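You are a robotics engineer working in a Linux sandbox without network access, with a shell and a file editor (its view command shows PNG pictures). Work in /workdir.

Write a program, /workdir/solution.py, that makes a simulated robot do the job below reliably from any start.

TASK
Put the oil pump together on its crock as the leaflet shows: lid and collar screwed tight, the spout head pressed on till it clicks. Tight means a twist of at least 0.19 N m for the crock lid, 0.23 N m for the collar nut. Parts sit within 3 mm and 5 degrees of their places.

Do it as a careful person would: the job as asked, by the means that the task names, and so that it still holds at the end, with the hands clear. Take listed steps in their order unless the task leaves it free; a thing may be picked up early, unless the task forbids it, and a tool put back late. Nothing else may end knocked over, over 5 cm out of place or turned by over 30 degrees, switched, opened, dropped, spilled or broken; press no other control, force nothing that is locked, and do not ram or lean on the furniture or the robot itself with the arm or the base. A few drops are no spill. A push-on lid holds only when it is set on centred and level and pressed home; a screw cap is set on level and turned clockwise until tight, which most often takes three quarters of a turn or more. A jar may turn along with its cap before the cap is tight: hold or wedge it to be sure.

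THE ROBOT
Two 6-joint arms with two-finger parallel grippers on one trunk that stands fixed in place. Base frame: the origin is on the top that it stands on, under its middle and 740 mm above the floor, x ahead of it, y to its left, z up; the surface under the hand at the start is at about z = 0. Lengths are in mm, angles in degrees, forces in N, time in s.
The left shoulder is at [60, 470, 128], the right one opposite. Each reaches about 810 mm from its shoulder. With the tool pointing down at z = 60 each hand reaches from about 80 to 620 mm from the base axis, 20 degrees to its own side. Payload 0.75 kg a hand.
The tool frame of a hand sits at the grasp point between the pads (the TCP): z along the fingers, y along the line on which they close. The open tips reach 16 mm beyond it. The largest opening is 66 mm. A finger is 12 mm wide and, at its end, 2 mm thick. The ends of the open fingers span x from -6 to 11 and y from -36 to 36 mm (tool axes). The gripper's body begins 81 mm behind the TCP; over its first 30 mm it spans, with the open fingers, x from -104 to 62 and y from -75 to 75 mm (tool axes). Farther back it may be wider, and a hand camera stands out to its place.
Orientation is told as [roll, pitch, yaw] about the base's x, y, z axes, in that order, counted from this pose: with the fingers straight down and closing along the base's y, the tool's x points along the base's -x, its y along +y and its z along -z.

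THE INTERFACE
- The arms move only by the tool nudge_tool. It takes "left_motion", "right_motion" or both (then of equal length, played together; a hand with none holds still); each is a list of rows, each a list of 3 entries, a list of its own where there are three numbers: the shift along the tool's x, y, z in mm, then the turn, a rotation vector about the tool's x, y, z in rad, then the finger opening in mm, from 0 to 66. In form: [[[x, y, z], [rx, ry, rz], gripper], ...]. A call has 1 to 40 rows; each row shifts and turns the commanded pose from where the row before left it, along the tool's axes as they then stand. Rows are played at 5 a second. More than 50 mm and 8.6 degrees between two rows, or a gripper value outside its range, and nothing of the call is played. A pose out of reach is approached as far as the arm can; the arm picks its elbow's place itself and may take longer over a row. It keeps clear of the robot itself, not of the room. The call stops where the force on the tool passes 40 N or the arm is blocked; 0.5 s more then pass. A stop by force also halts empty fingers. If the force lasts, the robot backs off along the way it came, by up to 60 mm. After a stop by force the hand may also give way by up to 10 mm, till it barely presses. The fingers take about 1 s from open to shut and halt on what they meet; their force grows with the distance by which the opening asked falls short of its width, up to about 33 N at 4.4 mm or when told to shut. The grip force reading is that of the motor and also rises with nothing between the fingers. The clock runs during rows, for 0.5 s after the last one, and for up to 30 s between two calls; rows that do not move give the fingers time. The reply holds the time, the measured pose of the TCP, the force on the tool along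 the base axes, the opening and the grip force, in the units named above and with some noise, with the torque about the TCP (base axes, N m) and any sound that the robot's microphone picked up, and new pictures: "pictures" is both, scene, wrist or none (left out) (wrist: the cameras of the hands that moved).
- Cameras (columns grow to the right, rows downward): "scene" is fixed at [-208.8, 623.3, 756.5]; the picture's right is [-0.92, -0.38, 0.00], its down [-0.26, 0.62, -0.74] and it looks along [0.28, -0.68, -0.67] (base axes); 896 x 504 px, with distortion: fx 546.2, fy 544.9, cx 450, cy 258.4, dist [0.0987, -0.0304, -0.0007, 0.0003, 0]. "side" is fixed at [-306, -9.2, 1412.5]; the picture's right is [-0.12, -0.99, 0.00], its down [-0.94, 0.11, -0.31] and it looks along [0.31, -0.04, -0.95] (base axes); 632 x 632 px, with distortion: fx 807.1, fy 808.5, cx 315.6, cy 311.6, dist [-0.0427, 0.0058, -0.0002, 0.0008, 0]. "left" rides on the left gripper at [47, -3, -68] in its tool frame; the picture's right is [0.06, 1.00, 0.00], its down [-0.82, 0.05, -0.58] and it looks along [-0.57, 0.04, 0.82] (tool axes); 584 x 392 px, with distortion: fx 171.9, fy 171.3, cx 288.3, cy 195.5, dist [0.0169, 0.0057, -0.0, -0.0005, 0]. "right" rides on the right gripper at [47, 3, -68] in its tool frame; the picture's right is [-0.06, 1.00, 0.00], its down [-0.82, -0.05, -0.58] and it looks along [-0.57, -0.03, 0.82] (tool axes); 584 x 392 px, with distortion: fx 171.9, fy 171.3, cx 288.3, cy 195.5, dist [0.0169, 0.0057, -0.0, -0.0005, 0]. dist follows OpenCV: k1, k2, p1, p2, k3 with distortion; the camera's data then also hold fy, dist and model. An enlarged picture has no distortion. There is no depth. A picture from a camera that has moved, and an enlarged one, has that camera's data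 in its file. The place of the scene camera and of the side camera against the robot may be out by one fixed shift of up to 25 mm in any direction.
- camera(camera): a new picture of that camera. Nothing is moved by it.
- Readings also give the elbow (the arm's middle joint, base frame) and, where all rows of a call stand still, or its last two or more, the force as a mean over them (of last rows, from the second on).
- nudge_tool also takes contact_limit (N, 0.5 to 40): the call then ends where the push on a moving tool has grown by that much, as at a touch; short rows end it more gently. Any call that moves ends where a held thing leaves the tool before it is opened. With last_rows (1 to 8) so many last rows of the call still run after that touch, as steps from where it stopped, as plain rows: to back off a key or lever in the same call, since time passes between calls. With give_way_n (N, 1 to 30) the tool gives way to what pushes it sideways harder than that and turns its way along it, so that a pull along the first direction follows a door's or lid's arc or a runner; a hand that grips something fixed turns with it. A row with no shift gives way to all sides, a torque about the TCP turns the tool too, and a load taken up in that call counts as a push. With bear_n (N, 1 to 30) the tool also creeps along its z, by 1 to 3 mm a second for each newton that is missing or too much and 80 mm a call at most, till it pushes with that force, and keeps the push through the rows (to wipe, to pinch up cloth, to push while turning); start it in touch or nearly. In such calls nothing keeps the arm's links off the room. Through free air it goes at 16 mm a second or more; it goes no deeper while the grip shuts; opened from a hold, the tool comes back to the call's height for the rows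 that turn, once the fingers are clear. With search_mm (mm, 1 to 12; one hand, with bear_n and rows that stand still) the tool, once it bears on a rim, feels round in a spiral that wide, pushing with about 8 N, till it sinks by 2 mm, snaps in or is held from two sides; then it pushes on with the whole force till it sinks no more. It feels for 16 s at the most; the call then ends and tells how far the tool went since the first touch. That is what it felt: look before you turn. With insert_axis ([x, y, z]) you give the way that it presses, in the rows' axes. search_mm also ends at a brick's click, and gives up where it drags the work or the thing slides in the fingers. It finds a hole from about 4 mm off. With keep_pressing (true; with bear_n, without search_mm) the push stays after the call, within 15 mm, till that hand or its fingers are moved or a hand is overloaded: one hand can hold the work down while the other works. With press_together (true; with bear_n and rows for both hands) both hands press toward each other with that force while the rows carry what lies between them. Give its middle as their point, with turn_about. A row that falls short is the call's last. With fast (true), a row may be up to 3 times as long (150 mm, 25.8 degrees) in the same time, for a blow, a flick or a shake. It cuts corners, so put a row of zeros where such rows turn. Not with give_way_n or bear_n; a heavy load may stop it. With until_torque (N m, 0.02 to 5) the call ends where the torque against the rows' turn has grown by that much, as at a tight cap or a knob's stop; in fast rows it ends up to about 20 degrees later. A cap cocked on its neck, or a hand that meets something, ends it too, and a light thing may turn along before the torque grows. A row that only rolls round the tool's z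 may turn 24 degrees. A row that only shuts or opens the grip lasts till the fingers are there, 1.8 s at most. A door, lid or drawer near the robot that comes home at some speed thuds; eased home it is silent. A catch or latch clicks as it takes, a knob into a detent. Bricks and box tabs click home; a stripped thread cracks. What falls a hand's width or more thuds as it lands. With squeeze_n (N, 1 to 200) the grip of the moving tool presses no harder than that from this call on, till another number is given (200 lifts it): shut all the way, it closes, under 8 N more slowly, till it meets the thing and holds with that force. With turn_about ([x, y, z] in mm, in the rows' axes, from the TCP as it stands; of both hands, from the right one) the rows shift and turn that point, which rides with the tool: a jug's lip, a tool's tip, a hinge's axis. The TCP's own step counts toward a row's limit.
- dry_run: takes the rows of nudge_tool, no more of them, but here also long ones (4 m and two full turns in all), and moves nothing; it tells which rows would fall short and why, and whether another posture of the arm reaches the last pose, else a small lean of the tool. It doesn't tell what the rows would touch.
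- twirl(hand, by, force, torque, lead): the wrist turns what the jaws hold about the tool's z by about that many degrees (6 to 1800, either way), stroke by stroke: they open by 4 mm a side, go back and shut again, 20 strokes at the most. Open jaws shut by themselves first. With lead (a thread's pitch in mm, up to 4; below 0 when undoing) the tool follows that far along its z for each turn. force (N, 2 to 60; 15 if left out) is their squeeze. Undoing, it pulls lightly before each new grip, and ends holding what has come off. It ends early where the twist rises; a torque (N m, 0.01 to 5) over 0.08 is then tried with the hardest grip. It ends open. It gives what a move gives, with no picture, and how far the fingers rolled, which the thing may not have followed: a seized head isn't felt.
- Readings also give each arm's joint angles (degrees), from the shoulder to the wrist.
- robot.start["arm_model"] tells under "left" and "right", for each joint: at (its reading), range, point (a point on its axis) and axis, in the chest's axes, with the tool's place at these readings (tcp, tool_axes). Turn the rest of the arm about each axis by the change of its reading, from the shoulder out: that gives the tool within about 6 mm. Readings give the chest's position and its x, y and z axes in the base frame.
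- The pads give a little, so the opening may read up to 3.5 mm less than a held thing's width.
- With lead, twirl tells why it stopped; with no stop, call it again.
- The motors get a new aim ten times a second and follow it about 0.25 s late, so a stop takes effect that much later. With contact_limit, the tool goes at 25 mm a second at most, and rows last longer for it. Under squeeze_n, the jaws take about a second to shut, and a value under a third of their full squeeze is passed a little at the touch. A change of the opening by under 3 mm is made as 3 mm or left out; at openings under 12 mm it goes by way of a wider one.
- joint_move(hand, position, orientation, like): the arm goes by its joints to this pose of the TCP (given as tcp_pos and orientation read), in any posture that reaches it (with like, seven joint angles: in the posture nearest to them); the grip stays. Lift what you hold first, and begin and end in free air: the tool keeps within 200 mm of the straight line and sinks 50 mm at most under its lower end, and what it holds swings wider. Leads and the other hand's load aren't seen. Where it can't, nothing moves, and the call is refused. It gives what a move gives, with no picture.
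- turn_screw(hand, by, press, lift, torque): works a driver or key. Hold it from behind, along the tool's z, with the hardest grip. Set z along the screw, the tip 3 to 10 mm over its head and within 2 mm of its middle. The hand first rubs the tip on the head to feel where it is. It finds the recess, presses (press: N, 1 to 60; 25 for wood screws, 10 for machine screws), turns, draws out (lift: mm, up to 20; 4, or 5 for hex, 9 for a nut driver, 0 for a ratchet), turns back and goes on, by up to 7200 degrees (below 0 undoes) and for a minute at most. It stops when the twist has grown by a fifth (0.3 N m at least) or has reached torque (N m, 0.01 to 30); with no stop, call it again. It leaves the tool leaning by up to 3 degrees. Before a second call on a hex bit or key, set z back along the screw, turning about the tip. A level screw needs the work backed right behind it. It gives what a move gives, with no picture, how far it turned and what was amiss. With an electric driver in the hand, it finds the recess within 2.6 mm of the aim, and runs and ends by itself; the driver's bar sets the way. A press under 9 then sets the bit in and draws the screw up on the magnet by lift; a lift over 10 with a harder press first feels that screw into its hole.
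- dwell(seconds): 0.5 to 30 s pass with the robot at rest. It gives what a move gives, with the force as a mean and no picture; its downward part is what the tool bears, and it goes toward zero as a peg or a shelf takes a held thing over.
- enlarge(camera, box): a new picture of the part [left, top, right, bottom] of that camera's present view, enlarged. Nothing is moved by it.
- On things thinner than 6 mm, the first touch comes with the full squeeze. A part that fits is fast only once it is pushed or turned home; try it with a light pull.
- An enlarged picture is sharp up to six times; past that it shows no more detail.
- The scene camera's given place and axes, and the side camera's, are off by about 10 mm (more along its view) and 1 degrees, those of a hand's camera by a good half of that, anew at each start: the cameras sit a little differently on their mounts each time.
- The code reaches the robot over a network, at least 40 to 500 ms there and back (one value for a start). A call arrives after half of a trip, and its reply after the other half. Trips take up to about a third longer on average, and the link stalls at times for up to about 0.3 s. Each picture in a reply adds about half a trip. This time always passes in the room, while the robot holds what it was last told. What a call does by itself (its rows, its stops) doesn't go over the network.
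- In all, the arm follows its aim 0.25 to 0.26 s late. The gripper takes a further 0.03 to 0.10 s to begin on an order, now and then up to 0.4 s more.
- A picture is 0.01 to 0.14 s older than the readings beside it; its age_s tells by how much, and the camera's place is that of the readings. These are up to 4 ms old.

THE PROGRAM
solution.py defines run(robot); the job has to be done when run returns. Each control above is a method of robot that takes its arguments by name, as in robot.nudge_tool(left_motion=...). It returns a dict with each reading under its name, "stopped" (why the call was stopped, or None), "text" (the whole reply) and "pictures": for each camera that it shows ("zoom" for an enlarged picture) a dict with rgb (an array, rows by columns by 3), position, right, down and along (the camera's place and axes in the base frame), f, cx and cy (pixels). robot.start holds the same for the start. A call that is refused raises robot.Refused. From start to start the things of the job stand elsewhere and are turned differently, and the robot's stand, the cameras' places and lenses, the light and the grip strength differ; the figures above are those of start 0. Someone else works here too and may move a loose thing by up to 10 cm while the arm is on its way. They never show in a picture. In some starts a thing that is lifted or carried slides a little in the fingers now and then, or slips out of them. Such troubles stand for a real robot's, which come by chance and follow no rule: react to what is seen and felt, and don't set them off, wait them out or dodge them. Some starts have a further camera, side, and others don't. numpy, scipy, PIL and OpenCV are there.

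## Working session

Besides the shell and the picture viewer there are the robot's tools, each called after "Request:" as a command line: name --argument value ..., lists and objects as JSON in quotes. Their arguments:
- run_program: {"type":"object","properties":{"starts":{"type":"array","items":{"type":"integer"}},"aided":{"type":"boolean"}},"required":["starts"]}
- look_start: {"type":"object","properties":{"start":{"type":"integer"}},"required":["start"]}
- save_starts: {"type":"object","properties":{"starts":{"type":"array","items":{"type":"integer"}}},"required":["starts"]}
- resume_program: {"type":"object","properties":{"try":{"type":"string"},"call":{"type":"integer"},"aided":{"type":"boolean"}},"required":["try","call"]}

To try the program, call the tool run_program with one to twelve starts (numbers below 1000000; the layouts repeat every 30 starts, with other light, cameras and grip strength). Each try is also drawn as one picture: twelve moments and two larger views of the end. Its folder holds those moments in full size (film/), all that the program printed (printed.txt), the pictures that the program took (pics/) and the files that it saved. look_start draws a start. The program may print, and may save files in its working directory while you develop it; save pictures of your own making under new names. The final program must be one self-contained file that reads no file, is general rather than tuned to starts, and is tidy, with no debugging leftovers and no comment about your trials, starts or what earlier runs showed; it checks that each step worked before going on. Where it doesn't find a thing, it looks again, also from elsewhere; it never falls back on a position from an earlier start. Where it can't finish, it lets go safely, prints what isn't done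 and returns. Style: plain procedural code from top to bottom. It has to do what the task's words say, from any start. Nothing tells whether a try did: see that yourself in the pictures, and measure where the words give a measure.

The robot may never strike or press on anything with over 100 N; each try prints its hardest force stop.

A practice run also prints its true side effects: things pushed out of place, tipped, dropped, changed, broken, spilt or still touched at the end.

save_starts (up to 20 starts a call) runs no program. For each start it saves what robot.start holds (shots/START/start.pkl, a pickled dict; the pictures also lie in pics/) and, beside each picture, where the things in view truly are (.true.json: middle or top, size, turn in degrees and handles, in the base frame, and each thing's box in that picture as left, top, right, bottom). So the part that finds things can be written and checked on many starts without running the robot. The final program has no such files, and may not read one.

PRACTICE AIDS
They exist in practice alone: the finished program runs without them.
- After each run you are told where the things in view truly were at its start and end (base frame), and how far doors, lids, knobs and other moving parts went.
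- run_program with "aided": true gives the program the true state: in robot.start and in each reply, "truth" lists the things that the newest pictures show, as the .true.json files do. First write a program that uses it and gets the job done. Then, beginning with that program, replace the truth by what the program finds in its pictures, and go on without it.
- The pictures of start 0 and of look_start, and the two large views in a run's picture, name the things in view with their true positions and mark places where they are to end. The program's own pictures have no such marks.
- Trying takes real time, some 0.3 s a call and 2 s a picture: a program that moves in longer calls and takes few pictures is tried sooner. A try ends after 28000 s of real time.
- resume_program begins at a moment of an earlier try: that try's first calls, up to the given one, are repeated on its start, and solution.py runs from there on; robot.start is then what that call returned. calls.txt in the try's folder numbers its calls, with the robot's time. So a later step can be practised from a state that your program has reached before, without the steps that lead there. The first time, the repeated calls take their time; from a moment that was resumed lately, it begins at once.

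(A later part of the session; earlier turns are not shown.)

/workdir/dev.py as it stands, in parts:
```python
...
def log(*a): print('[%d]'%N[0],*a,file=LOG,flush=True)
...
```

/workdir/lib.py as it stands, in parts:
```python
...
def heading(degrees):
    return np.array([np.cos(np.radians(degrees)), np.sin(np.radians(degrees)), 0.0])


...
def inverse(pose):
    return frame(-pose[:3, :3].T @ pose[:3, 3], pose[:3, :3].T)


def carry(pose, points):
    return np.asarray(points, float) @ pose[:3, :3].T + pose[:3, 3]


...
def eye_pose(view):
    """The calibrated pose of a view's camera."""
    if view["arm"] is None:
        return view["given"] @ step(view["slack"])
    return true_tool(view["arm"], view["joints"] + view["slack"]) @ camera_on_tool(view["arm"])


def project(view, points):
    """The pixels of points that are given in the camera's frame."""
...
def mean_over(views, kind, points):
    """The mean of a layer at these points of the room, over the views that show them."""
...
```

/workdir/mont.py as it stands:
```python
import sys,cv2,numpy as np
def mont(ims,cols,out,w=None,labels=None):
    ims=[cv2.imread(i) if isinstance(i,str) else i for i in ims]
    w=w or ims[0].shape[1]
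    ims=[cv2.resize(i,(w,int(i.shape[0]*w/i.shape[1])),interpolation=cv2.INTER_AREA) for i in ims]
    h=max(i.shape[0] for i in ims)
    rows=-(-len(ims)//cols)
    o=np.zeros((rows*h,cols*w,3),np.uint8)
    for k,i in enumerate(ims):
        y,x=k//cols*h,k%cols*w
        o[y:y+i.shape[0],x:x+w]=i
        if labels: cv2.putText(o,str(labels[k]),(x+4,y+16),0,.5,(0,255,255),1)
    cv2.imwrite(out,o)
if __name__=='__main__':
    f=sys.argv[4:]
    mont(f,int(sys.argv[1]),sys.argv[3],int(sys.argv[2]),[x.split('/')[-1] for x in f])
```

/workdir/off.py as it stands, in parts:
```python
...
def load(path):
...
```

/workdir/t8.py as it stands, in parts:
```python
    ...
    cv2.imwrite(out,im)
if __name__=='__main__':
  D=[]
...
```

```bash
cd /workdir && cat runs/023_start0/trace.txt | cut -c1-240 | head -230
```

```text
[41]   score crock 3 0.63 [191.6 -22.1   0.9] tilt 0
[41]   score crock 3 0.56 [237.  146.8  -0.1] tilt 0
[43]   fit crock [-0.   0.  -0.  -0.8  0.1  1.4] 0.67 at [190.8 -22.1   1.4]
[43]   score crock 1 0.71 [190.8 -22.1   1.4] tilt 0
[43] KEPT w_lid_43
[43] ===== lid
[45]   fit lid [-1.  -0.1 -0.  -0.8 -0.6 -0.2] 0.74 at [255.2 154.7   8.3]
[45]   score lid 1 0.93 [255.2 154.7   8.3] tilt 0
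[46] plan lid price 8.4 direct True lean 0 tilt 0 28.5 66 [ 59.4  11.6 111.2  -2.7  57.1  -1.4] 2.8s
[48]   fit lid [-2.3 -1.  -0.  -1.   0.1 -0.8] 0.57 at [254.5 153.9   7.5]
[48]   score lid 1 0.75 [254.5 153.9   7.5] tilt 3
[50]   settle 2 [ -5.1  -0.3 -23.6] -> [ 0.2  0.7 -0.2  0.2  0.1 -3. ]
[56]   glide True 87->55 now 54.6 lag [ 0.4 -0.1  0.4 -0.6  0.6 -0.4] lat 1.2 Fz [4, 4, 4, 3, 3, 3]
[59]   glide True 55->47 now 48.1 lag [-0.7  0.3  1.1] lat 0.9 Fz [2, 4, 3]
[62]   settle 3 [ 0.4  0.2 -1.1] -> [ 0.1  0.4  0.   1.2 -0.2  0.9]
[63]   grip 0 -> 51.9 32.8
[67]   glide True 46->70 now 69.9 lag [ 3.6 -0.5 -0.4  0.6] lat 1.0 Fz [-8, -7, -6, -7]
[69]   settle 1 [ 1.8  1.5 11. ] -> [ 0.4  1.2  0.3 -0.2  2.6 -0.3]
[70]   fit lid [ 2.3  2.9 -0.  -1.9  1.2  0.8] 0.47 at [138.1 -53.4 123.5]
[70]   fit crock [ 0.   0.   0.  -0.5  0.   0.3] 0.68 at [190.3 -22.1   1.7]
[70]   fit crock [0. 0. 0. 0. 0. 0.] 0.63 at [190.4 -22.1   1.7]
[82]   settle 12 [ 31.  -52.    6.6] -> [-0.1  2.1 -0.2  3.5 -6.1  2.2]
[83]   fit lid [-2.8 -0.3  1.  -0.1 -1.1 -1.9] 0.74 at [184.2 -26.2 120.9]
[85]   settle 2 [ 4.3 -5.9  4.1] -> [ 0.  -0.  -0.1  0.2 -1.1  0.1]
[86]   fit lid [ 0.1  0.  -0.  -0.   0.  -0. ] 0.75 at [189.2 -22.  117. ]
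[90]   settle 4 [ 0.2 -1.1  0.1] -> [-0.1 -0.1 -0.1 -0.  -0.1  2.1]
[96]   glide True 117->102 now 104.2 lag [ 3.1  0.8 -0.1 -2.5  0.   2.5] lat 1.1 Fz [4, 3, 3, 2, 5, 7]
[98]   glide False 102->100 now 104.1 lag [4.4] lat 0.4 Fz [11, 6]
[99]   grip 66 -> 65.8 0.1
[100]   grip 66 -> 65.8 0.1
[102]   glide True 141->149 now 147.3 lag [4. 2.] lat 1.6 Fz [-3, 0]
[104]   settle 1 [-0.7 -2.8 -1.3] -> [-0.   0.1 -0.3  0.7  0.5  1.7]
[107]   glide True 149->141 now 138.6 lag [ 0.1  2.3 -2.1] lat 1.5 Fz [1, 4, 7]
[110]   settle 3 [-0.4 -1.4  2.1] -> [-0.2 -0.1  0.1 -0.2  0.2  0.6]
[111]   grip 0 -> 52.9 33.3
[112]   screw 156.0 did 155.1 twist 0.12 [191.2 -22.1 137.8] F [ 1.4 -3.4 15.3]
[113]   screw 156.0 did 155.9 twist 0.05 [191.1 -22.1 135.4] F [-2.4  9.3  8.4]
[114]   grip 66 -> 65.7 0.0
[116]   glide True 136->143 now 135.7 lag [3.8 7.5] lat 4.5 Fz [1, -2]
[118]   settle 1 [0.1 0.1 5.9] -> [-0.1 -0.2  0.  -1.   0.7  3.2]
[121]   glide True 143->135 now 138.8 lag [-0.2  2.5  3.3] lat 1.2 Fz [-3, -1, 2]
[122]   settle 1 [ 1.2 -0.1 -3.3] -> [-0.  -0.1 -0.   0.2  0.3  0.2]
[123]   grip 0 -> 51.3 32.9
[124]   screw 156.0 did 155.5 twist 0.06 [191.1 -21.2 133.5] F [-4.3 13.8  3.1]
[125]   screw 156.0 did 156.2 twist 0.08 [192.4 -23.4 131.8] F [ 0.9 -7.7 17.4]
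[126]   grip 66 -> 65.6 0.0
[128]   glide True 132->139 now 133.1 lag [3.5 5.6] lat 5.7 Fz [1, -4]
[131]   settle 1 [2.2 6.7 0. ] -> [-0.  -0.2 -0.3 -0.5 -0.6  2.6]
[134]   glide True 139->132 now 131.9 lag [-0.1 -2.3  0.2] lat 1.8 Fz [-2, 4, -3]
[135]   settle 1 [-0.3  1.8 -0.2] -> [-0.  -0.  -0.1 -0.2 -0.3 -0.5]
[136]   grip 0 -> 51.9 32.8
[137]    !! stopped in row 22 (left hand): the torque grew by the amount asked; the commanded pose is now the measured one left joints allow a turn about the tool's z of: [250.0, -90.0] | stopped in row 22 (left hand): the torque grew by th
[137]   screw 156.0 did 83.8 twist -0.13 [189.1 -22.4 130.8] F [ 1.7 -5.2  3.8]
[138]   screw 4.0 did 1.2 twist 0.28 [188.8 -22.2 131. ] F [ 2.  -8.2 16.7]
[139]   screw 1.5 did 1.4 twist 0.31 [188.7 -22.2 131.1] F [-0.5 -1.6 16.3]
[140]   screw 1.5 did 1.4 twist 0.31 [188.7 -22.1 131.1] F [ 0.7 -3.  20.2]
[141]   screw 1.5 did 1.3 twist 0.34 [188.7 -22.  131.2] F [-0.4 -2.9 19.6]
[142]   screw 1.5 did 1.2 twist 0.31 [188.7 -22.  131.2] F [-3.6  8.5 14.6]
[143]   screw 1.5 did 1.4 twist 0.36 [188.7 -22.  131.1] F [-1.7 -2.1 22.2]
[144]   screw 1.5 did 1.9 twist 0.42 [188.7 -21.9 131.1] F [-1.1  0.9 20.5]
[145]   grip 66 -> 65.5 0.0
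[150]   glide True 133->163 now 162.9 lag [ 6.4 11.1  5.9  0.8 -0.3] lat 4.4 Fz [10, -5, -5, -5, -5]
[152]   fit crock+lid [-0.   0.  -0.   2.1 -0.8  0.4] 0.76 at [192.5 -22.8  96.1]
[152]   fit lid [ 0.2 -0.2 -0.   0.1 -0.   0.2] 0.65 at [192.4 -22.8  96.3]
[152]   truth lid [188.0, -21.0, 117.0] yaw 30.0 tilt 0 [94.0, 140.0] {}
[152]   truth crock [188.0, -21.0, 54.0] yaw -91.0 tilt 0 [0.0, 108.0] {}
[152] KEPT w_barrel_152
[152] ===== barrel
[155]   fit crock+lid [ 0.  -0.  -0.   3.7 -1.9  0.4] 0.82 at [196.1 -24.7  96.5]
[157]   fit barrel [ 0.  -0.   0.   0.   0.6  0.1] 0.69 at [  77.4 -354.9    0.1]
[157]   score barrel 1 0.70 [  77.4 -354.9    0.1] tilt 0
[158] plan barrel price 5.1 direct True lean 0 tilt 0 116 64 [ 81.1 -45.5 147.3   2.3  80.3   0.3] 3.7s
[160]   fit barrel [ 0.  -0.   0.  -0.5  0.9  0. ] 0.75 at [  77.  -353.9    0. ]
[160]   score barrel 1 1.00 [  77.  -353.9    0. ] tilt 0
[161]   settle 1 [  3.1  -0.1 -15.4] -> [-0.   0.4  0.2  1.2 -0.5 -3.5]
[167]   glide True 161->129 now 129.5 lag [ 0.1  0.7 -0.6  0.9 -0.6  0.5] lat 0.8 Fz [5, 5, 5, 5, 6, 5]
[170]   glide True 129->121 now 119.9 lag [-0.1  0.1 -1.1] lat 1.0 Fz [5, 5, 5]
[171]   settle 1 [ 0.2 -0.1  1.1] -> [-0.1 -0.5 -0.3  0.   0.9 -0.7]
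[172]   grip 0 -> 38.9 19.3
[176]   glide True 122->146 now 146.8 lag [ 3.2  0.1  0.2 -1. ] lat 1.8 Fz [-7, -7, -6, -7]
[179]   settle 2 [-1.8 -0.6 16.1] -> [-0.3 -1.7 -0.1 -0.5  0.9 -0.7]
[180]   fit barrel [ 0.8  0.1 -0.3 -0.3 -0.4  0.2] 0.56 at [226.4 -37.  156.8]
[180]   fit crock+lid [-0.  -0.  -0.  -0.  -0.7  0.9] 0.74 at [196.1 -25.4  97.4]
[180]   fit lid [-0.   0.  -0.   0.  -0.1  0. ] 0.71 at [196.  -25.3  97.4]
[186]   settle 6 [ 6.1 32.1  6.3] -> [-0.1 -1.   0.1  0.9  0.1  0.5]
[187]   fit barrel [ 0.2 -0.3  0.4  0.6  0.5 -0.5] 0.64 at [195.2 -26.4 151.5]
[187]   fit lid [-0.   0.   0.  -0.2 -0.3 -0.5] 0.72 at [196.2 -25.1  96.9]
[189]   settle 2 [1.2 0.1 1.5] -> [-0.1 -0.6  0.   0.4 -0.1 -0.6]
[195]   glide True 150->135 now 134.6 lag [-0.   0.6 -0.2  1.1 -0.3 -0.3] lat 0.4 Fz [9, 9, 10, 9, 9, 8]
[214]   glide True 135->42 now 44.0 lag [ 2.3 -0.5 -2.5  0.5  0.4  1.1 -0.9 -0.1 -0.2 -0.1 -1.8  3.2 -0.7  2.6 -2.1  2.6 -1.2  1.6  1.6] lat 1.3 Fz [3, 8, 8, 6, 7, 6, 6, 5, 5, 5, 4, -1, 5, 4, 4, 5, 3, 5, 4]
[215]   grip 64 -> 63.9 0.1
[220]   glide True 163->193 now 192.8 lag [3.7 2.  0.1 0.7 0.1] lat 1.1 Fz [-2, -5, -7, -6, -6]
[222]   fit crock+lid+barrel [ 0.  -0.  -0.  -0.1  0.7 -0.2] 0.80 at [195.9 -24.7  31.2]
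[222]   fit barrel [-0.1  0.2 -0.  -0.2 -0.4 -0.4] 0.72 at [196.1 -24.3  30.8]
[222]   truth barrel [188.0, -20.0, 88.0] yaw -138.0 tilt 0 [28.0, 148.0] {}
[222]   truth crock [188.0, -21.0, 54.0] yaw -91.0 tilt 0 [0.0, 108.0] {}
[222] KEPT w_ball_222
[222] ===== ball
[224]   fit ball [-0.   0.  -0.   1.3  0.8  0. ] 0.34 at [ 163.6 -168.5    8. ]
[224]   score ball 1 0.73 [ 163.6 -168.5    8. ] tilt 0
[225] plan ball price 7.4 direct True lean 0 tilt 0 9 42 [ 70.2   6.6 124.3   2.3  51.3  79.4] 3.3s
[227]   fit ball [ 0.   0.   0.   1.8 -1.9  0. ] 0.27 at [ 165.5 -170.4    8. ]
[227]   score ball 1 0.64 [ 165.5 -170.4    8. ] tilt 0
[229]   settle 2 [ -0.1   2.7 -20.3] -> [ 0.  -0.  -0.1  0.7 -0.3 -0.6]
[235]   glide True 67->35 now 34.1 lag [ 0.   0.5  0.   0.4 -0.1 -0.9] lat 1.0 Fz [5, 5, 4, 5, 4, 4]
[238]   glide True 35->27 now 27.6 lag [-0.2  0.7  0.6] lat 0.8 Fz [5, 5, 5]
[238]   settle 0 [ 0.   0.  -0.6] -> [ 0.  -0.  -0.   0.   0.  -0.6]
[239]   grip 0 -> 16.7 9.7
[243]   glide True 27->51 now 50.2 lag [1.9 0.8 0.2 0.5] lat 2.2 Fz [-7, -7, -8, -7]
[246]   settle 2 [ 0.7 -2.1 23.9] -> [ 0.   0.5  0.1 -0.  -0.1 -3.6]
[247]   fit ball [-0.  -0.   0.  -1.1  0.1 -0.5] 0.09 at [203.3  -3.8 163.3]
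[247]   fit crock+lid+barrel [-0.  -0.  -0.   0.9 -0.3  0.6] 0.79 at [196.9 -25.   31.8]
[247]   fit barrel [-0.   0.   0.   0.2 -0.3 -0.8] 0.66 at [196.7 -24.7  31. ]
[253]   settle 6 [21.6 -3.1  5.1] -> [ 0.   0.4  0.1 -0.3 -0.6  0.5]
[254]   fit ball [-0.   0.   0.   1.4  0.   0.5] 0.10 at [196.4 -26.3 158. ]
[254]   fit barrel [-0.   0.   0.   0.3  0.2 -0.4] 0.78 at [196.4 -24.9  30.6]
[255]   settle 1 [-1.4 -0.6  0.4] -> [-0.   0.   0.1 -0.5  0.1 -0.8]
[258]   glide True 158->152 now 153.8 lag [0.1 1.9 2. ] lat 0.9 Fz [0, 3, 4]
[259]   grip 42 -> 41.7 0.0
[264]   glide True 172->202 now 204.2 lag [ 3.2  2.2  0.1 -1.7 -1.9] lat 1.5 Fz [-3, -6, -7, -6, -6]
[266]   fit crock+lid+barrel [ 0.   0.   0.  -0.4  0.2 -0.4] 0.81 at [196.  -24.7  30.1]
[266]   truth ball [188.0, -20.0, 40.0] yaw 121.0 tilt 131 [27.0, 53.0] {}
[266]   truth crock [188.0, -21.0, 54.0] yaw -91.0 tilt 0 [0.0, 108.0] {}
[266] KEPT w_spring_266
[266] ===== spring
[268]   fit spring [ 0.  -0.   0.   1.1 -0.1  0. ] 0.84 at [ 275.  -191.1    8. ]
[268]   score spring 1 1.00 [ 275.  -191.1    8. ] tilt 0
[269] plan spring price 4.4 direct True lean 0 tilt 0 44 47 [ 52.    8.5 113.8   2.3  59.8   1.2] 3.7s
[271]   fit spring [ 0.  -0.  -0.   0.8 -0.7  0.1] 0.85 at [ 275.8 -191.7    8.1]
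[271]   score spring 1 1.06 [ 275.8 -191.7    8.1] tilt 0
[273]   settle 2 [ -0.6  -1.4 -23.3] -> [-0.   0.  -0.1 -0.6  0.3 -1.8]
[279]   glide True 100->68 now 69.0 lag [-0.7  0.3 -0.6  0.9 -1.   0.9] lat 1.3 Fz [4, 4, 5, 5, 3, 5]
[282]   glide True 68->60 now 58.5 lag [-0.3  0.4 -1.6] lat 1.2 Fz [5, 4, 3]
[284]   settle 2 [ 0.8 -0.2  1.6] -> [ 0.  -0.   0.3  0.7  0.3 -0.1]
[285]   grip 0 -> 22.2 18.6
[289]   glide True 61->85 now 85.3 lag [ 3.  -0.4  0.9 -0.6] lat 1.7 Fz [-6, -5, -7, -8]
[292]   settle 2 [ 0.2 -1.2 21.4] -> [-0.6  0.4 -0.2  0.6  0.6 -2.4]
[293]   fit spring [ 1.  -0.4 -0.5 -0.7 -0.7  2.7] 0.80 at [206.   -1.5 160.2]
[293]   fit crock+lid+barrel [ 0.   0.   0.   0.6 -0.2  0.4] 0.80 at [196.5 -24.8  30.5]
[293]   fit barrel [-0.   0.  -0.  -0.2  0.   0.2] 0.66 at [196.7 -24.8  30.7]
[300]   settle 7 [17.  18.6  2.4] -> [-0.7  0.4  0.1  0.2  0.5  1.6]
[301]   fit spring [-0.5  0.1 -0.1 -0.1 -0.1  0.1] 0.82 at [196.3 -24.3 159.4]
[301]   fit barrel [-0.   0.   0.   0.5  0.   0.1] 0.76 at [196.2 -24.9  30.7]
[305]   settle 4 [0.4 0.6 1.5] -> [ 0.  -0.2 -0.1 -0.  -0.5 -0.5]
[308]   glide False 158->143 now 159.9 lag [2.2 4.4 9.7] lat 1.5 Fz [-2, 2, -6]
[309]   glide True 215->221 now 220.4 lag [0.8] lat 0.4 Fz [-7]
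[311]   settle 1 [ 0.6 -0.4 17.4] -> [0.  0.1 0.3 0.9 1.3 2.6]
[312]   fit spring [ 0.  -0.  -0.1 -0.1 -0.2  0.2] 0.78 at [205.   -1.3 168. ]
[312]   fit crock+lid+barrel [-0.   0.   0.  -0.1  0.  -0. ] 0.80 at [196.1 -24.8  30.7]
[312]   fit barrel [-0.   0.  -0.  -0.4 -0.   0.1] 0.68 at [196.5 -24.8  30.8]
[319]   settle 7 [16.3 19.2 10.3] -> [-1.1  0.9 -0.2  0.5  1.2  0.9]
[320]   fit spring [-1.   0.6 -0.3 -0.6 -0.7  0.9] 0.80 at [196.1 -23.6 157.8]
[320]   fit barrel [-0.   0.   0.   0.5 -0.1  0.1] 0.76 at [196.1 -24.7  30.9]
[323]   settle 3 [ 0.7  1.1 -0.1] -> [-0.5  0.3 -0.2 -0.2 -0.1 -0.3]
[329]   glide True 158->143 now 144.2 lag [ 0.8  0.   0.5 -1.3  1.1  1.4] lat 1.1 Fz [6, 5, 4, 5, 5, 2]
[335]   glide True 143->115 now 115.3 lag [-0.2  0.7  3.4  1.1 -0.4  0.5] lat 1.1 Fz [5, 5, 5, 5, 6, 6]
[336]   grip 47 -> 47.2 0.1
[341]   glide True 170->200 now 200.9 lag [ 3.9  3.1 -0.4  1.9 -0.6] lat 1.3 Fz [-2, -6, -2, -7, -7]
[343]   fit crock+lid+barrel [ 0.  -0.   0.  -0.7  0.  -0.6] 0.78 at [195.4 -24.7  30.3]
[343]   truth spring [188.0, -21.0, 78.0] yaw -93.0 tilt 0 [52.0, 104.0] {}
[343]   truth crock [188.0, -21.0, 54.0] yaw -91.0 tilt 0 [0.0, 108.0] {}
[343] KEPT w_rod_343
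[343] ===== rod
[345]   fit rod [-0. -0. -0. -0.  1.  0.] 0.76 at [ 125.7 -281.8    8. ]
[345]   score rod 1 1.04 [ 125.7 -281.8    8. ] tilt 0
[346] plan rod price 4.6 direct True lean 0 tilt 0 82 36 [ 70.5 -23.6 139.5   2.3  66.2  -0.3] 3.3s
[348]   fit rod [-0.  -0.  -0.   0.4 -0.2  0.1] 0.73 at [ 126.2 -281.9    8.1]
[348]   score rod 1 1.03 [ 126.2 -281.9    8.1] tilt 0
[349]   settle 1 [  3.4  -0.5 -16.5] -> [ 0.  -0.   0.1  0.1 -0.  -6.1]
[355]   glide True 138->106 now 106.1 lag [ 0.3  0.5 -1.4  0.9  0.6  0. ] lat 1.3 Fz [4, 4, 3, 5, 5, 6]
[358]   glide True 106->98 now 96.9 lag [-0.4  0.  -1.2] lat 0.6 Fz [5, 5, 4]
[359]   settle 1 [-0.  -0.2  1.2] -> [-0.1 -0.4 -0.   0.5  0.9 -0.8]
[360]   grip 0 -> 10.8 22.2
[364]   glide True 100->124 now 123.0 lag [ 1.5  1.4 -1.   0.5] lat 1.3 Fz [-5, -7, -8, -7]
[367]   settle 2 [-0.9  2.8 16.1] -> [-1.2 -0.6 -0.2  0.1 -0.3  1.6]
[368]   fit rod [ 0.2 -0.1  0.   0.2  0.  -1. ] 0.66 at [217.7 -17.3 167.9]
[368]   fit crock+lid+barrel [ 0.   0.   0.   0.2 -0.9  1.1] 0.70 at [195.6 -25.6  31.4]
[368]   fit barrel [-0.   0.  -0.   0.   0.1 -0.4] 0.67 at [195.6 -25.8  31. ]
[376]   settle 8 [ 7.6 22.8  9.9] -> [-1.  -0.6  0.1  0.2  0.3  1. ]
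[377]   fit rod [-0.1 -0.  -0.   0.1 -0.  -0.2] 0.60 at [195.8 -25.6 159.5]
[377]   fit barrel [ 0.   0.   0.   0.  -0.6  0.2] 0.75 at [195.6 -25.2  31.1]
[377]   settle 0 [ 0.5 -0.1  1. ] -> [-0.9 -0.5  0.1  0.5 -0.1  1. ]
[383]   glide True 158->143 now 141.6 lag [ 0.2  0.1 -0.4  1.2 -0.1 -1.6] lat 1.2 Fz [7, 8, 7, 1, 7, 6]
[390]   glide True 143->112 now 110.6 lag [ 0.7  0.8  0.   0.2  2.6 -1.6 -1.7] lat 0.8 Fz [6, 0, 5, 5, 5, 4, 4]
[391]   grip 36 -> 35.8 0.1
[396]   glide True 201->231 now 231.1 lag [ 3.1  0.5 -2.9 -2.5  0.1] lat 1.0 Fz [-6, -6, -7, -7, -7]
[398]   fit crock+lid+barrel+rod [ 0.  -0.   0.  -0.4  1.3 -1.2] 0.77 at [196.  -24.6 107. ]
[398]   fit rod [-0.1  0.3  0.   0.1  0.9  0.6] 0.72 at [195.9 -25.5 107.6]
[398]   truth rod [188.0, -21.0, 152.0] yaw -146.0 tilt 0 [104.0, 199.0] {}
[398]   truth crock [188.0, -21.0, 54.0] yaw -91.0 tilt 0 [0.0, 108.0] {}
[398] KEPT w_collar_398
[398] ===== collar
[401]   fit crock+lid+barrel+rod [ 0.   0.   0.  -3.9  1.7 -0.1] 0.75 at [192.1 -22.9 106.9]
[403]   fit collar [-0.1 -0.9 -0.  -0.4 -1.4  3.1] 0.85 at [ 28.5 149.7   9.1]
[403]   score collar 1 1.06 [ 28.5 149.7   9.1] tilt 13
[404] plan collar price 7.2 direct True lean 0 tilt 13 13 66 [105.5   8.  121.9 -18.3  54.3 -35.8] 3.2s
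[406]   fit collar [ 0.4  0.4  0.1 -2.1 -0.8 -0.2] 0.87 at [ 26.3 149.    8.9]
[406]   score collar 1 1.07 [ 26.3 149.    8.9] tilt 12
[408]   settle 2 [  2.9  -0.1 -20.8] -> [-0.   0.2  0.1 -0.  -0.  -1.3]
[414]   glide True 68->37 now 37.1 lag [ 0.3  0.  -1.1 -0.3  1.   0.1] lat 1.4 Fz [3, 5, 4, 3, 3, 4]
[417]   glide True 37->29 now 30.0 lag [ 0.3 -0.6  0.8] lat 0.5 Fz [3, 3, 4]
[417]   settle 0 [ 0.3  0.1 -0.8] -> [-0.  -0.1 -0.2  0.3  0.1 -0.8]
[418]   grip 0 -> 48.7 33.0
[422]   glide True 30->54 now 52.9 lag [ 3.2  1.2 -0.2  0.9] lat 2.3 Fz [-7, -7, -7, -8]
[425]   settle 2 [ 1.5 -1.3 16. ] -> [ 0.6  1.  -0.2  0.7 -0.4 -0. ]
[426]   fit collar [-1.   0.3 -0.  -0.3 -0.1 -0.1] 0.75 at [155.3 -17.5 217. ]
[426]   fit crock+lid+barrel+rod [ 0.   0.   0.  -0.3  0.6  0.5] 0.76 at [191.9 -22.4 107.4]
[426]   fit rod [ 0.2 -0.5 -0.   0.6  0.3  0.2] 0.81 at [191.3 -22.7 107.6]
[431]   settle 5 [-31.  -19.8   7.4] -> [-0.3 -0.4 -0.1  0.5 -0.  -0.3]
[432]   fit collar [-0.1  0.1  0.  -0.1  0.1 -0. ] 0.80 at [192.2 -22.5 209.4]
[434]   settle 2 [ 0.4 -0.2 -0.3] -> [-0.  -0.1 -0.   0.1  0.4  0. ]
[448]   glide True 210->175 now 172.8 lag [-1.  -0.9 -4.3 -1.6  1.4  0.6 -0.6  0.   0.4  0.2  0.   0.7  1.  -1.8] lat 1.4 Fz [-8, 6, 4, 1, 6, 7, 5, 7, 6, 6, 5, 6, 2, 4]
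[461]   glide True 175->138 now 141.1 lag [ 0.1 -0.4  2.5  0.9 -0.2 -1.1  2.1 -1.8  1.4 -0.6 -0.   0.7  2.7] lat 1.9 Fz [5, 5, 0, 6, 5, 3, 2, -2, 0, 3, 3, 2, 5]
[462]   grip 66 -> 65.6 0.0
[463]   grip 66 -> 65.6 0.0
[465]   glide True 162->169 now 169.0 lag [ 0.6 -0.5] lat 1.1 Fz [-3, -4]
[466]   settle 0 [-0.   1.1 -0.5] -> [-0.  -0.1  0.2 -0.   1.1 -0.5]
[469]   glide True 169->162 now 163.9 lag [ 0.7 -0.7  1.8] lat 1.7 Fz [4, -2, 1]
[471]   settle 2 [-0.5 -0.3 -1.8] -> [-0.   0.2  0.1  0.3  0.  -1.3]
[472]   grip 0 -> 48.6 32.6
[473]   screw 156.0 did 155.3 twist 0.04 [191.8 -22.  161.3] F [-1.9  8.3  3.5]
[474]   screw 156.0 did 156.0 twist 0.06 [191.8 -22.5 158.9] F [-2.7 10.9  8.6]
[475]   grip 66 -> 65.5 0.0
[477]   glide True 149->157 now 155.7 lag [2.5 1.3] lat 0.7 Fz [0, -4]
[479]   settle 1 [-0.5 -0.7  6.3] -> [-0.   0.4 -0.6 -0.8  0.3  0.6]
[482]   glide True 166->159 now 157.9 lag [ 0.7  1.6 -1. ] lat 0.8 Fz [-3, 3, 3]
[482]   settle 0 [-0.1 -0.3  1. ] -> [-0.  -0.   0.1 -0.1 -0.3  1. ]
[483]   grip 0 -> 50.0 32.5
[484]   screw 156.0 did 155.3 twist 0.04 [191.8 -22.6 156.2] F [-2.2  7.5  4.9]
[485]   screw 156.0 did 155.9 twist 0.00 [192.2 -23.  154.4] F [-1.8  5.9  8.7]
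```

View /workdir/start0/pics/000_scene.png

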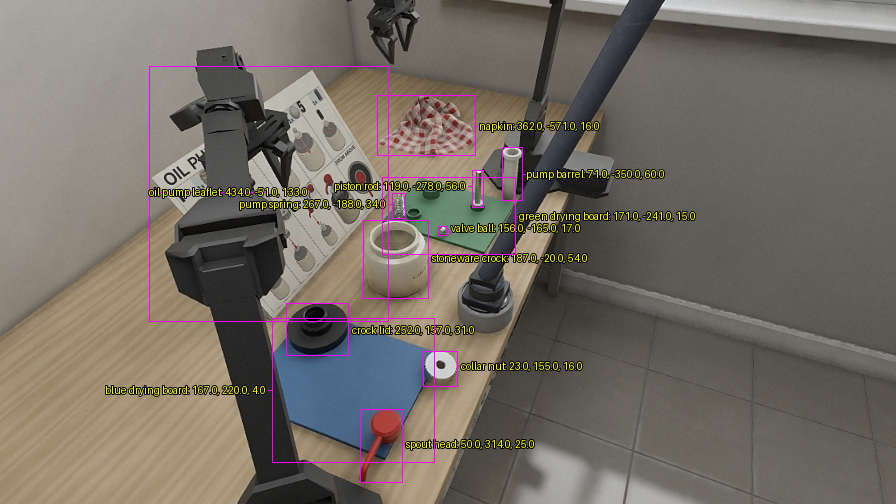

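```bash
cd /workdir && python - <<'E'
import json,glob
for s in range(20):
    fs=glob.glob(f'shots/{s}/pics/*scene.true.json')+glob.glob(f'shots/{s}/*scene.true.json')
    if not fs: print(s,'none'); continue
    d=json.load(open(fs[0])); L=d if isinstance(d,list) else d.get('things',d)
    print(s,[(t['name'][:9],t.get('centre',t.get('middle')),t.get('yaw',t.get('turn'))) for t in L if 'crock' in t['name'] and 'lid' not in t['name'] or 'leaflet' in t['name']])
E
ls runs/023_start0; ls runs/023_start0/s | tr '\n' ' '; cat sh.py; grep -n "heard" -r runs/023_start*/trace.txt | cut -c1-200; sed -n 255,262p runs/023_start0/calls.txt | cut -c1-300
```

```text
0 [('oil pump ', [434.0, -51.0, 133.0], -92.0), ('stoneware', [187.0, -20.0, 54.0], -90.0)]
1 [('oil pump ', [435.0, -29.0, 133.0], -97.0), ('stoneware', [187.0, -20.0, 54.0], -90.0)]
2 [('oil pump ', [436.0, -15.0, 133.0], -88.0), ('stoneware', [187.0, -20.0, 54.0], -90.0)]
3 [('oil pump ', [439.0, 55.0, 133.0], -98.0), ('stoneware', [187.0, -20.0, 54.0], -90.0)]
4 [('oil pump ', [443.0, -5.0, 133.0], -95.0), ('stoneware', [187.0, -20.0, 54.0], -90.0)]
5 [('oil pump ', [378.0, 11.0, 133.0], -90.0), ('stoneware', [137.0, -20.0, 54.0], -90.0)]
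6 [('oil pump ', [436.0, -57.0, 133.0], -89.0), ('stoneware', [187.0, -20.0, 54.0], -90.0)]
7 [('oil pump ', [439.0, -57.0, 133.0], -98.0), ('stoneware', [187.0, -20.0, 54.0], -90.0)]
8 [('oil pump ', [423.0, -46.0, 133.0], -90.0), ('stoneware', [187.0, -20.0, 54.0], -90.0)]
9 [('oil pump ', [443.0, -24.0, 133.0], -92.0), ('stoneware', [187.0, -20.0, 54.0], -90.0)]
10 [('oil pump ', [439.0, 37.0, 133.0], -86.0), ('stoneware', [187.0, -20.0, 54.0], -90.0)]
11 [('oil pump ', [436.0, 68.0, 133.0], -88.0), ('stoneware', [187.0, -20.0, 54.0], -90.0)]
12 [('oil pump ', [435.0, 63.0, 133.0], -84.0), ('stoneware', [187.0, -20.0, 54.0], -90.0)]
13 [('oil pump ', [422.0, 4.0, 133.0], -88.0), ('stoneware', [187.0, -20.0, 54.0], -90.0)]
14 [('oil pump ', [445.0, -79.0, 133.0], -85.0), ('stoneware', [187.0, -20.0, 54.0], -90.0)]
15 [('oil pump ', [439.0, -17.0, 133.0], -95.0), ('stoneware', [187.0, -20.0, 54.0], -90.0)]
16 [('oil pump ', [430.0, 46.0, 133.0], -86.0), ('stoneware', [187.0, -20.0, 54.0], -90.0)]
17 [('oil pump ', [434.0, -16.0, 133.0], -91.0), ('stoneware', [187.0, -20.0, 54.0], -90.0)]
18 [('oil pump ', [441.0, -30.0, 133.0], -90.0), ('stoneware', [187.0, -20.0, 54.0], -90.0)]
19 [('oil pump ', [437.0, -110.0, 133.0], -86.0), ('stoneware', [187.0, -20.0, 54.0], -90.0)]
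calls.txt
film
film.png
pics
printed.txt
s
solution.py
trace.txt
views
w_ball_222.pkl
w_barrel_152.pkl
w_collar_398.pkl
w_lid_43.pkl
w_rod_343.pkl
w_spout_507.pkl
w_spring_266.pkl
0043.jpg 0045.jpg 0048.jpg 0070.jpg 0083.jpg 0086.jpg 0152.jpg 0155.jpg 0157.jpg 0160.jpg 0180.jpg 0187.jpg 0222.jpg 0224.jpg 0227.jpg 0247.jpg 0254.jpg 0266.jpg 0268.jpg 0271.jpg 0293.jpg 0301.jpg 0312.jpg 0320.jpg 0343.jpg 0345.jpg 0348.jpg 0368.jpg 0377.jpg 0398.jpg 0401.jpg 0403.jpg 0406.jpg 0426.jpg 0432.jpg 0507.jpg import sys,glob,cv2
from mont import mont
d=glob.glob('runs/%s*'%sys.argv[1])[0]; a,b=int(sys.argv[2]),int(sys.argv[3]); cols=int(sys.argv[4]) if len(sys.argv)>4 else 4
ims=[cv2.imread(f) for f in sorted(glob.glob(d+'/s/*.jpg')) if a<=int(f[-8:-4])<=b]
mont([cv2.resize(i,(584,392)) for i in ims],cols,'v/a.png',min(584,1600//cols)); print(len(ims))
255 512.8 s nudge_tool
256 514.2 s nudge_tool
257 515.6 s nudge_tool
258 517.3 s nudge_tool
259 519.4 s nudge_tool
260 520.9 s nudge_tool
261 522.4 s nudge_tool
262 523.8 s nudge_tool
```

```bash
cd /workdir && cat > bore.py <<'E'
import sys,pickle,glob
from dev import *
def load(p):
    v,rgb,things,stack=pickle.load(open(p,'rb')); v=dict(v,log=np.log(rgb.astype(np.float32)+15),maps={}); return v,rgb,things,stack
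if __name__=='__main__':
    ims=[]
    for run in sys.argv[1:]:
        for p in sorted(glob.glob(f'runs/{run}/views/*.pkl')):
            v,rgb,things,stack=load(p)
            if 'barrel' in stack and 'rod' not in stack and v['arm']['load'] is None:
                B=things['barrel']; eye=eye_pose(v)
                if np.linalg.norm((eye[:3,3]-B[:3,3])[:2])>45: continue
                u=project(v,carry(inverse(eye),carry(B,[[0,0,120]])))[0].astype(int)
                c=cv2.getRectSubPix(rgb,(220,220),tuple(map(float,u)))[...,::-1].copy()
                cv2.putText(c,p[-8:-4]+' '+stack[-1],(2,12),0,.4,(0,0,255),1); ims.append(cv2.resize(c,None,fx=1.5,fy=1.5)); print(p,stack[-1],eye[:3,3]-B[:3,3])
    while len(ims)%3: ims.append(ims[0]*0)
    cv2.imwrite('v/a.png',np.vstack([np.hstack(ims[i:i+3]) for i in range(0,len(ims),3)]))
E
python bore.py 023_start0 023_start1
```

```text
Traceback (most recent call last):
  File "/workdir/bore.py", line 17, in <module>
    cv2.imwrite('v/a.png',np.vstack([np.hstack(ims[i:i+3]) for i in range(0,len(ims),3)]))
                          ~~~~~~~~~^^^^^^^^^^^^^^^^^^^^^^^^^^^^^^^^^^^^^^^^^^^^^^^^^^^^^^
ValueError: need at least one array to concatenate
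```

```bash
cd /workdir && sed -i 's/>45: continue/>85: continue/' bore.py && python bore.py 023_start0 023_start1
```

```text
runs/023_start0/views/0222.pkl barrel [-20.3 -46.5 241.8]
runs/023_start0/views/0266.pkl ball [-21.2 -46.4 238.2]
runs/023_start0/views/0343.pkl spring [-20.9 -49.2 246.3]
runs/023_start1/views/0263.pkl barrel [-21.7 -55.6 254.6]
runs/023_start1/views/0308.pkl ball [-21.4 -60.9 256.4]
runs/023_start1/views/0361.pkl spring [-20.2 -54.6 247.2]
```

View /workdir/v/a.png

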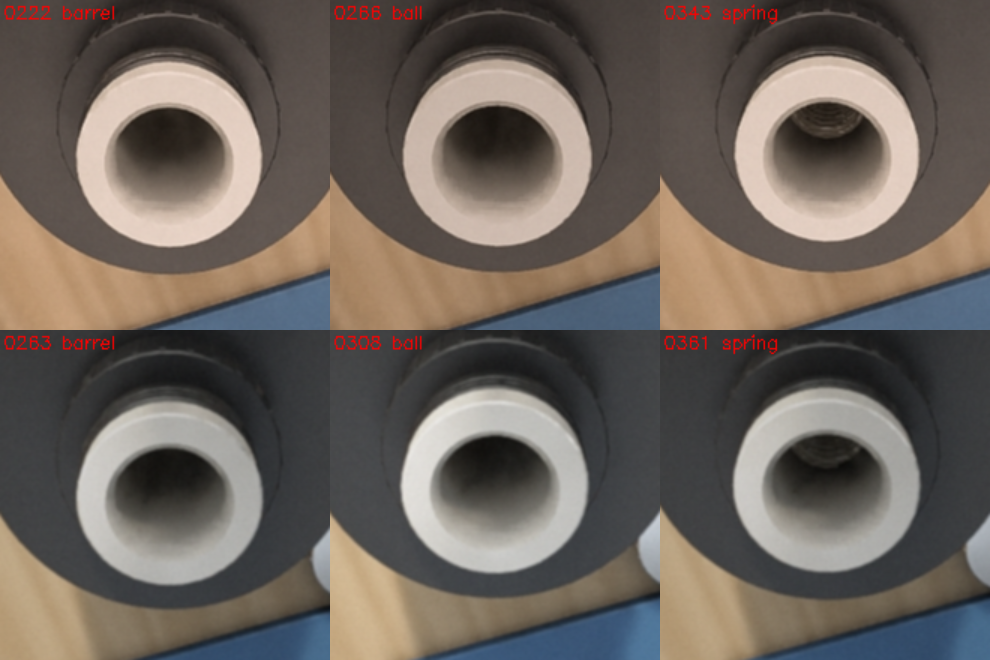

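```bash
cd /workdir && sed -i "s/ and v\['arm'\]\['load'\] is None//; s/>85: continue/>22: continue/; s/(220,220)/(150,150)/; s/fx=1.5,fy=1.5/fx=2.2,fy=2.2/" bore.py && python bore.py 023_start0 023_start1
```

```text
runs/023_start0/views/0247.pkl barrel [ -9.7  -7.  208.8]
runs/023_start0/views/0293.pkl ball [ -8.8  -3.6 243.9]
runs/023_start0/views/0312.pkl ball [ -9.   -4.6 251.4]
runs/023_start0/views/0368.pkl spring [ -9.9   5.7 286.4]
runs/023_start1/views/0288.pkl barrel [-10.2 -17.5 225.9]
runs/023_start1/views/0333.pkl ball [ -9.2 -13.6 255.9]
runs/023_start1/views/0386.pkl spring [-15.2  -2.5 294. ]
```

View /workdir/v/a.png

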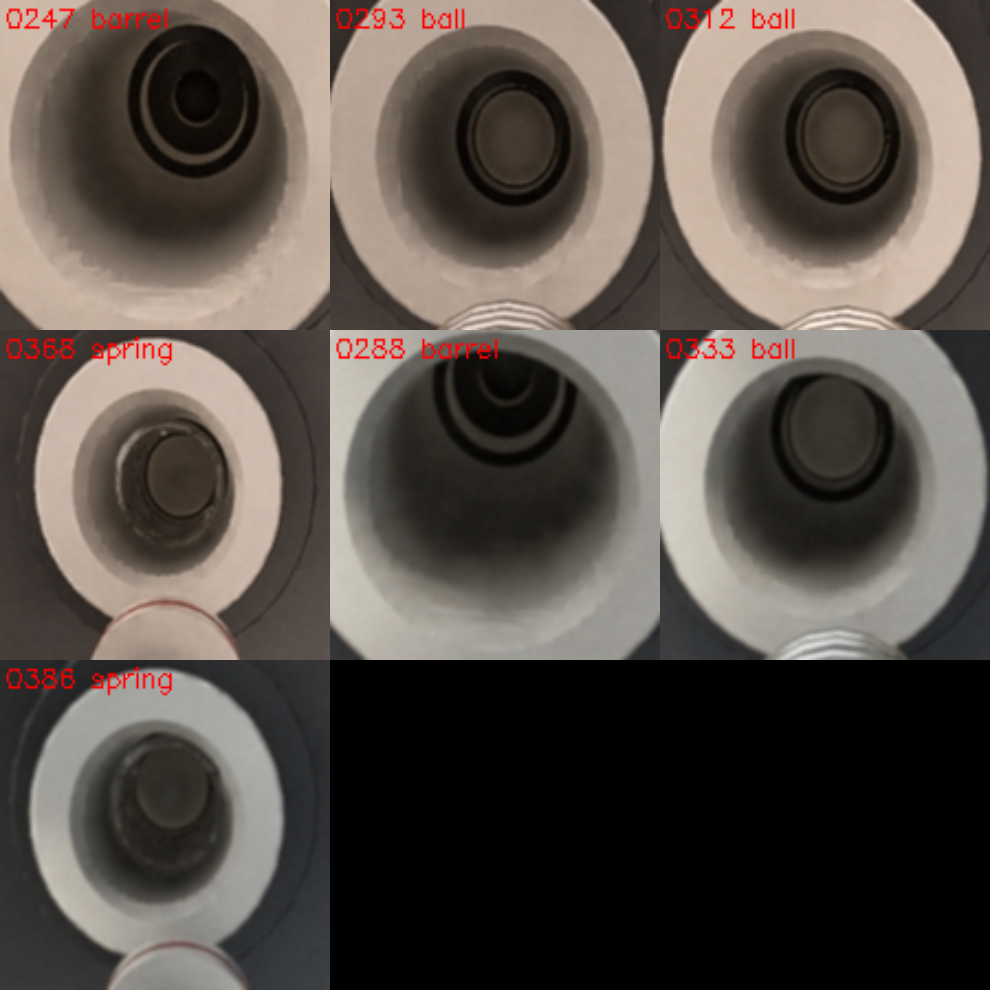

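```bash
cd /workdir && cat > b2.py <<'E'
from bore import *
def contrast(v,B):
    pts=np.array([[r*heading(a)+12*UP for a in range(0,360,10)] for r in np.arange(1,13,.5)])
    g=mean_over([v],'log',carry(B,pts)).mean(-1)
    return np.median(g[:7]),np.percentile(g[12:],[5,10,20,50])
for run in sys.argv[1:]:
    for p in sorted(glob.glob(f'runs/{run}/views/*.pkl')):
        v,rgb,things,stack=load(p)
        if 'barrel' in stack and 'rod' not in stack:
            B=things['barrel']; eye=eye_pose(v)
            if np.linalg.norm((eye[:3,3]-B[:3,3])[:2])>22: continue
            c,q=contrast(v,B); print(p,stack[-1],'%.2f'%c,np.round((c-q)*100))
E
python b2.py 023_start0 023_start1; grep -n "screw\|truth" runs/023_start1/trace.txt | cut -c1-150 | tail -32
```

```text
runs/023_start0/views/0247.pkl barrel 3.13 [  2.  -3. -11. -24.]
runs/023_start0/views/0293.pkl ball 4.23 [119. 110.  95.  28.]
runs/023_start0/views/0312.pkl ball 4.33 [124. 115.  98.  34.]
runs/023_start0/views/0368.pkl spring 4.11 [61. 42. 21. -5.]
runs/023_start1/views/0288.pkl barrel 3.31 [ 29.  25.  16. -84.]
runs/023_start1/views/0333.pkl ball 4.15 [104.  92.  60.  10.]
runs/023_start1/views/0386.pkl spring 4.01 [27. 22. 13. -6.]
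43:[128]   screw 156.0 did 155.4 twist 0.10 [191.7 -20.9 137. ] F [-0.8  0.6 12.2]
44:[129]   screw 156.0 did 155.7 twist 0.07 [192.8 -21.8 135.4] F [ 0.4 -2.5 13.7]
51:[146]   screw 156.0 did 155.4 twist 0.11 [191.6 -20.8 133.8] F [-0.4 -5.7 12.9]
52:[147]   screw 156.0 did 156.0 twist 0.06 [192.4 -21.5 132.2] F [-2.2  3.4  9.1]
60:[158]   screw 156.0 did 92.6 twist -0.10 [190.2 -21.1 131.1] F [ 0.9 -2.8  1.6]
61:[159]   screw 4.0 did 1.4 twist 0.24 [190.1 -20.7 131.3] F [ 0.6 -6.8 15.1]
62:[160]   screw 1.9 did 1.8 twist 0.28 [190.1 -20.2 131.6] F [-1.1  0.8 17.3]
63:[161]   screw 1.5 did 1.5 twist 0.37 [190.1 -20.1 131.6] F [-0.8 -4.5 24.4]
64:[162]   screw 1.5 did 1.3 twist 0.34 [190.1 -20.1 131.7] F [-0.3 -1.6 20.9]
65:[163]   screw 1.5 did 1.3 twist 0.32 [190.1 -20.  131.6] F [-0.6 -2.2 21.3]
66:[164]   screw 1.5 did 1.4 twist 0.36 [190.1 -20.  131.6] F [-0.9 -1.7 21. ]
67:[165]   screw 1.5 did 1.6 twist 0.42 [190.1 -19.9 131.6] F [ 0.1 -2.9 20.3]
72:[173]   truth lid [187.0, -20.0, 117.0] yaw -42.0 tilt 0 [94.0, 140.0] {}
73:[173]   truth crock [187.0, -20.0, 54.0] yaw -90.0 tilt 0 [0.0, 108.0] {}
112:[263]   truth barrel [187.0, -19.0, 88.0] yaw -134.0 tilt 0 [28.0, 148.0] {}
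113:[263]   truth crock [187.0, -20.0, 54.0] yaw -90.0 tilt 0 [0.0, 108.0] {}
139:[308]   truth ball [187.0, -20.0, 40.0] yaw 78.0 tilt 29 [26.0, 54.0] {}
140:[308]   truth crock [187.0, -20.0, 54.0] yaw -90.0 tilt 0 [0.0, 108.0] {}
167:[361]   truth spring [187.0, -20.0, 78.0] yaw 86.0 tilt 0 [52.0, 104.0] {}
168:[361]   truth crock [187.0, -20.0, 54.0] yaw -90.0 tilt 0 [0.0, 108.0] {}
196:[417]   truth rod [188.0, -20.0, 152.0] yaw -133.0 tilt 0 [104.0, 199.0] {}
197:[417]   truth crock [187.0, -20.0, 54.0] yaw -90.0 tilt 0 [0.0, 108.0] {}
240:[553]   screw 156.0 did 155.3 twist 0.07 [192.3 -22.7 159.7] F [ 2.1 -4.4 11.3]
241:[554]   screw 156.0 did 156.2 twist 0.03 [190.7 -20.3 153.8] F [-3.3 13.8  8.1]
248:[569]   screw 156.0 did 155.4 twist 0.06 [191.9 -22.  151.6] F [-2.6  6.7  6.2]
249:[570]   screw 156.0 did 155.7 twist 0.11 [192.  -21.9 146.9] F [ 1.  -7.9 15. ]
257:[583]   screw 156.0 did 38.9 twist -0.03 [189.4 -23.7 147. ] F [ 2.9 -6.9  2.9]
258:[584]   screw 4.0 did 2.1 twist 0.24 [188.9 -24.  147.3] F [ 1.3 -8.1 17.5]
259:[585]   screw 1.8 did 1.0 twist 0.38 [188.5 -24.4 147.2] F [ 0.8 -6.8 19.5]
264:[593]   truth collar [187.0, -20.0, 145.0] yaw -65.0 tilt 0 [133.0, 156.0] {}
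265:[593]   truth crock [187.0, -20.0, 54.0] yaw -90.0 tilt 0 [0.0, 108.0] {}
```

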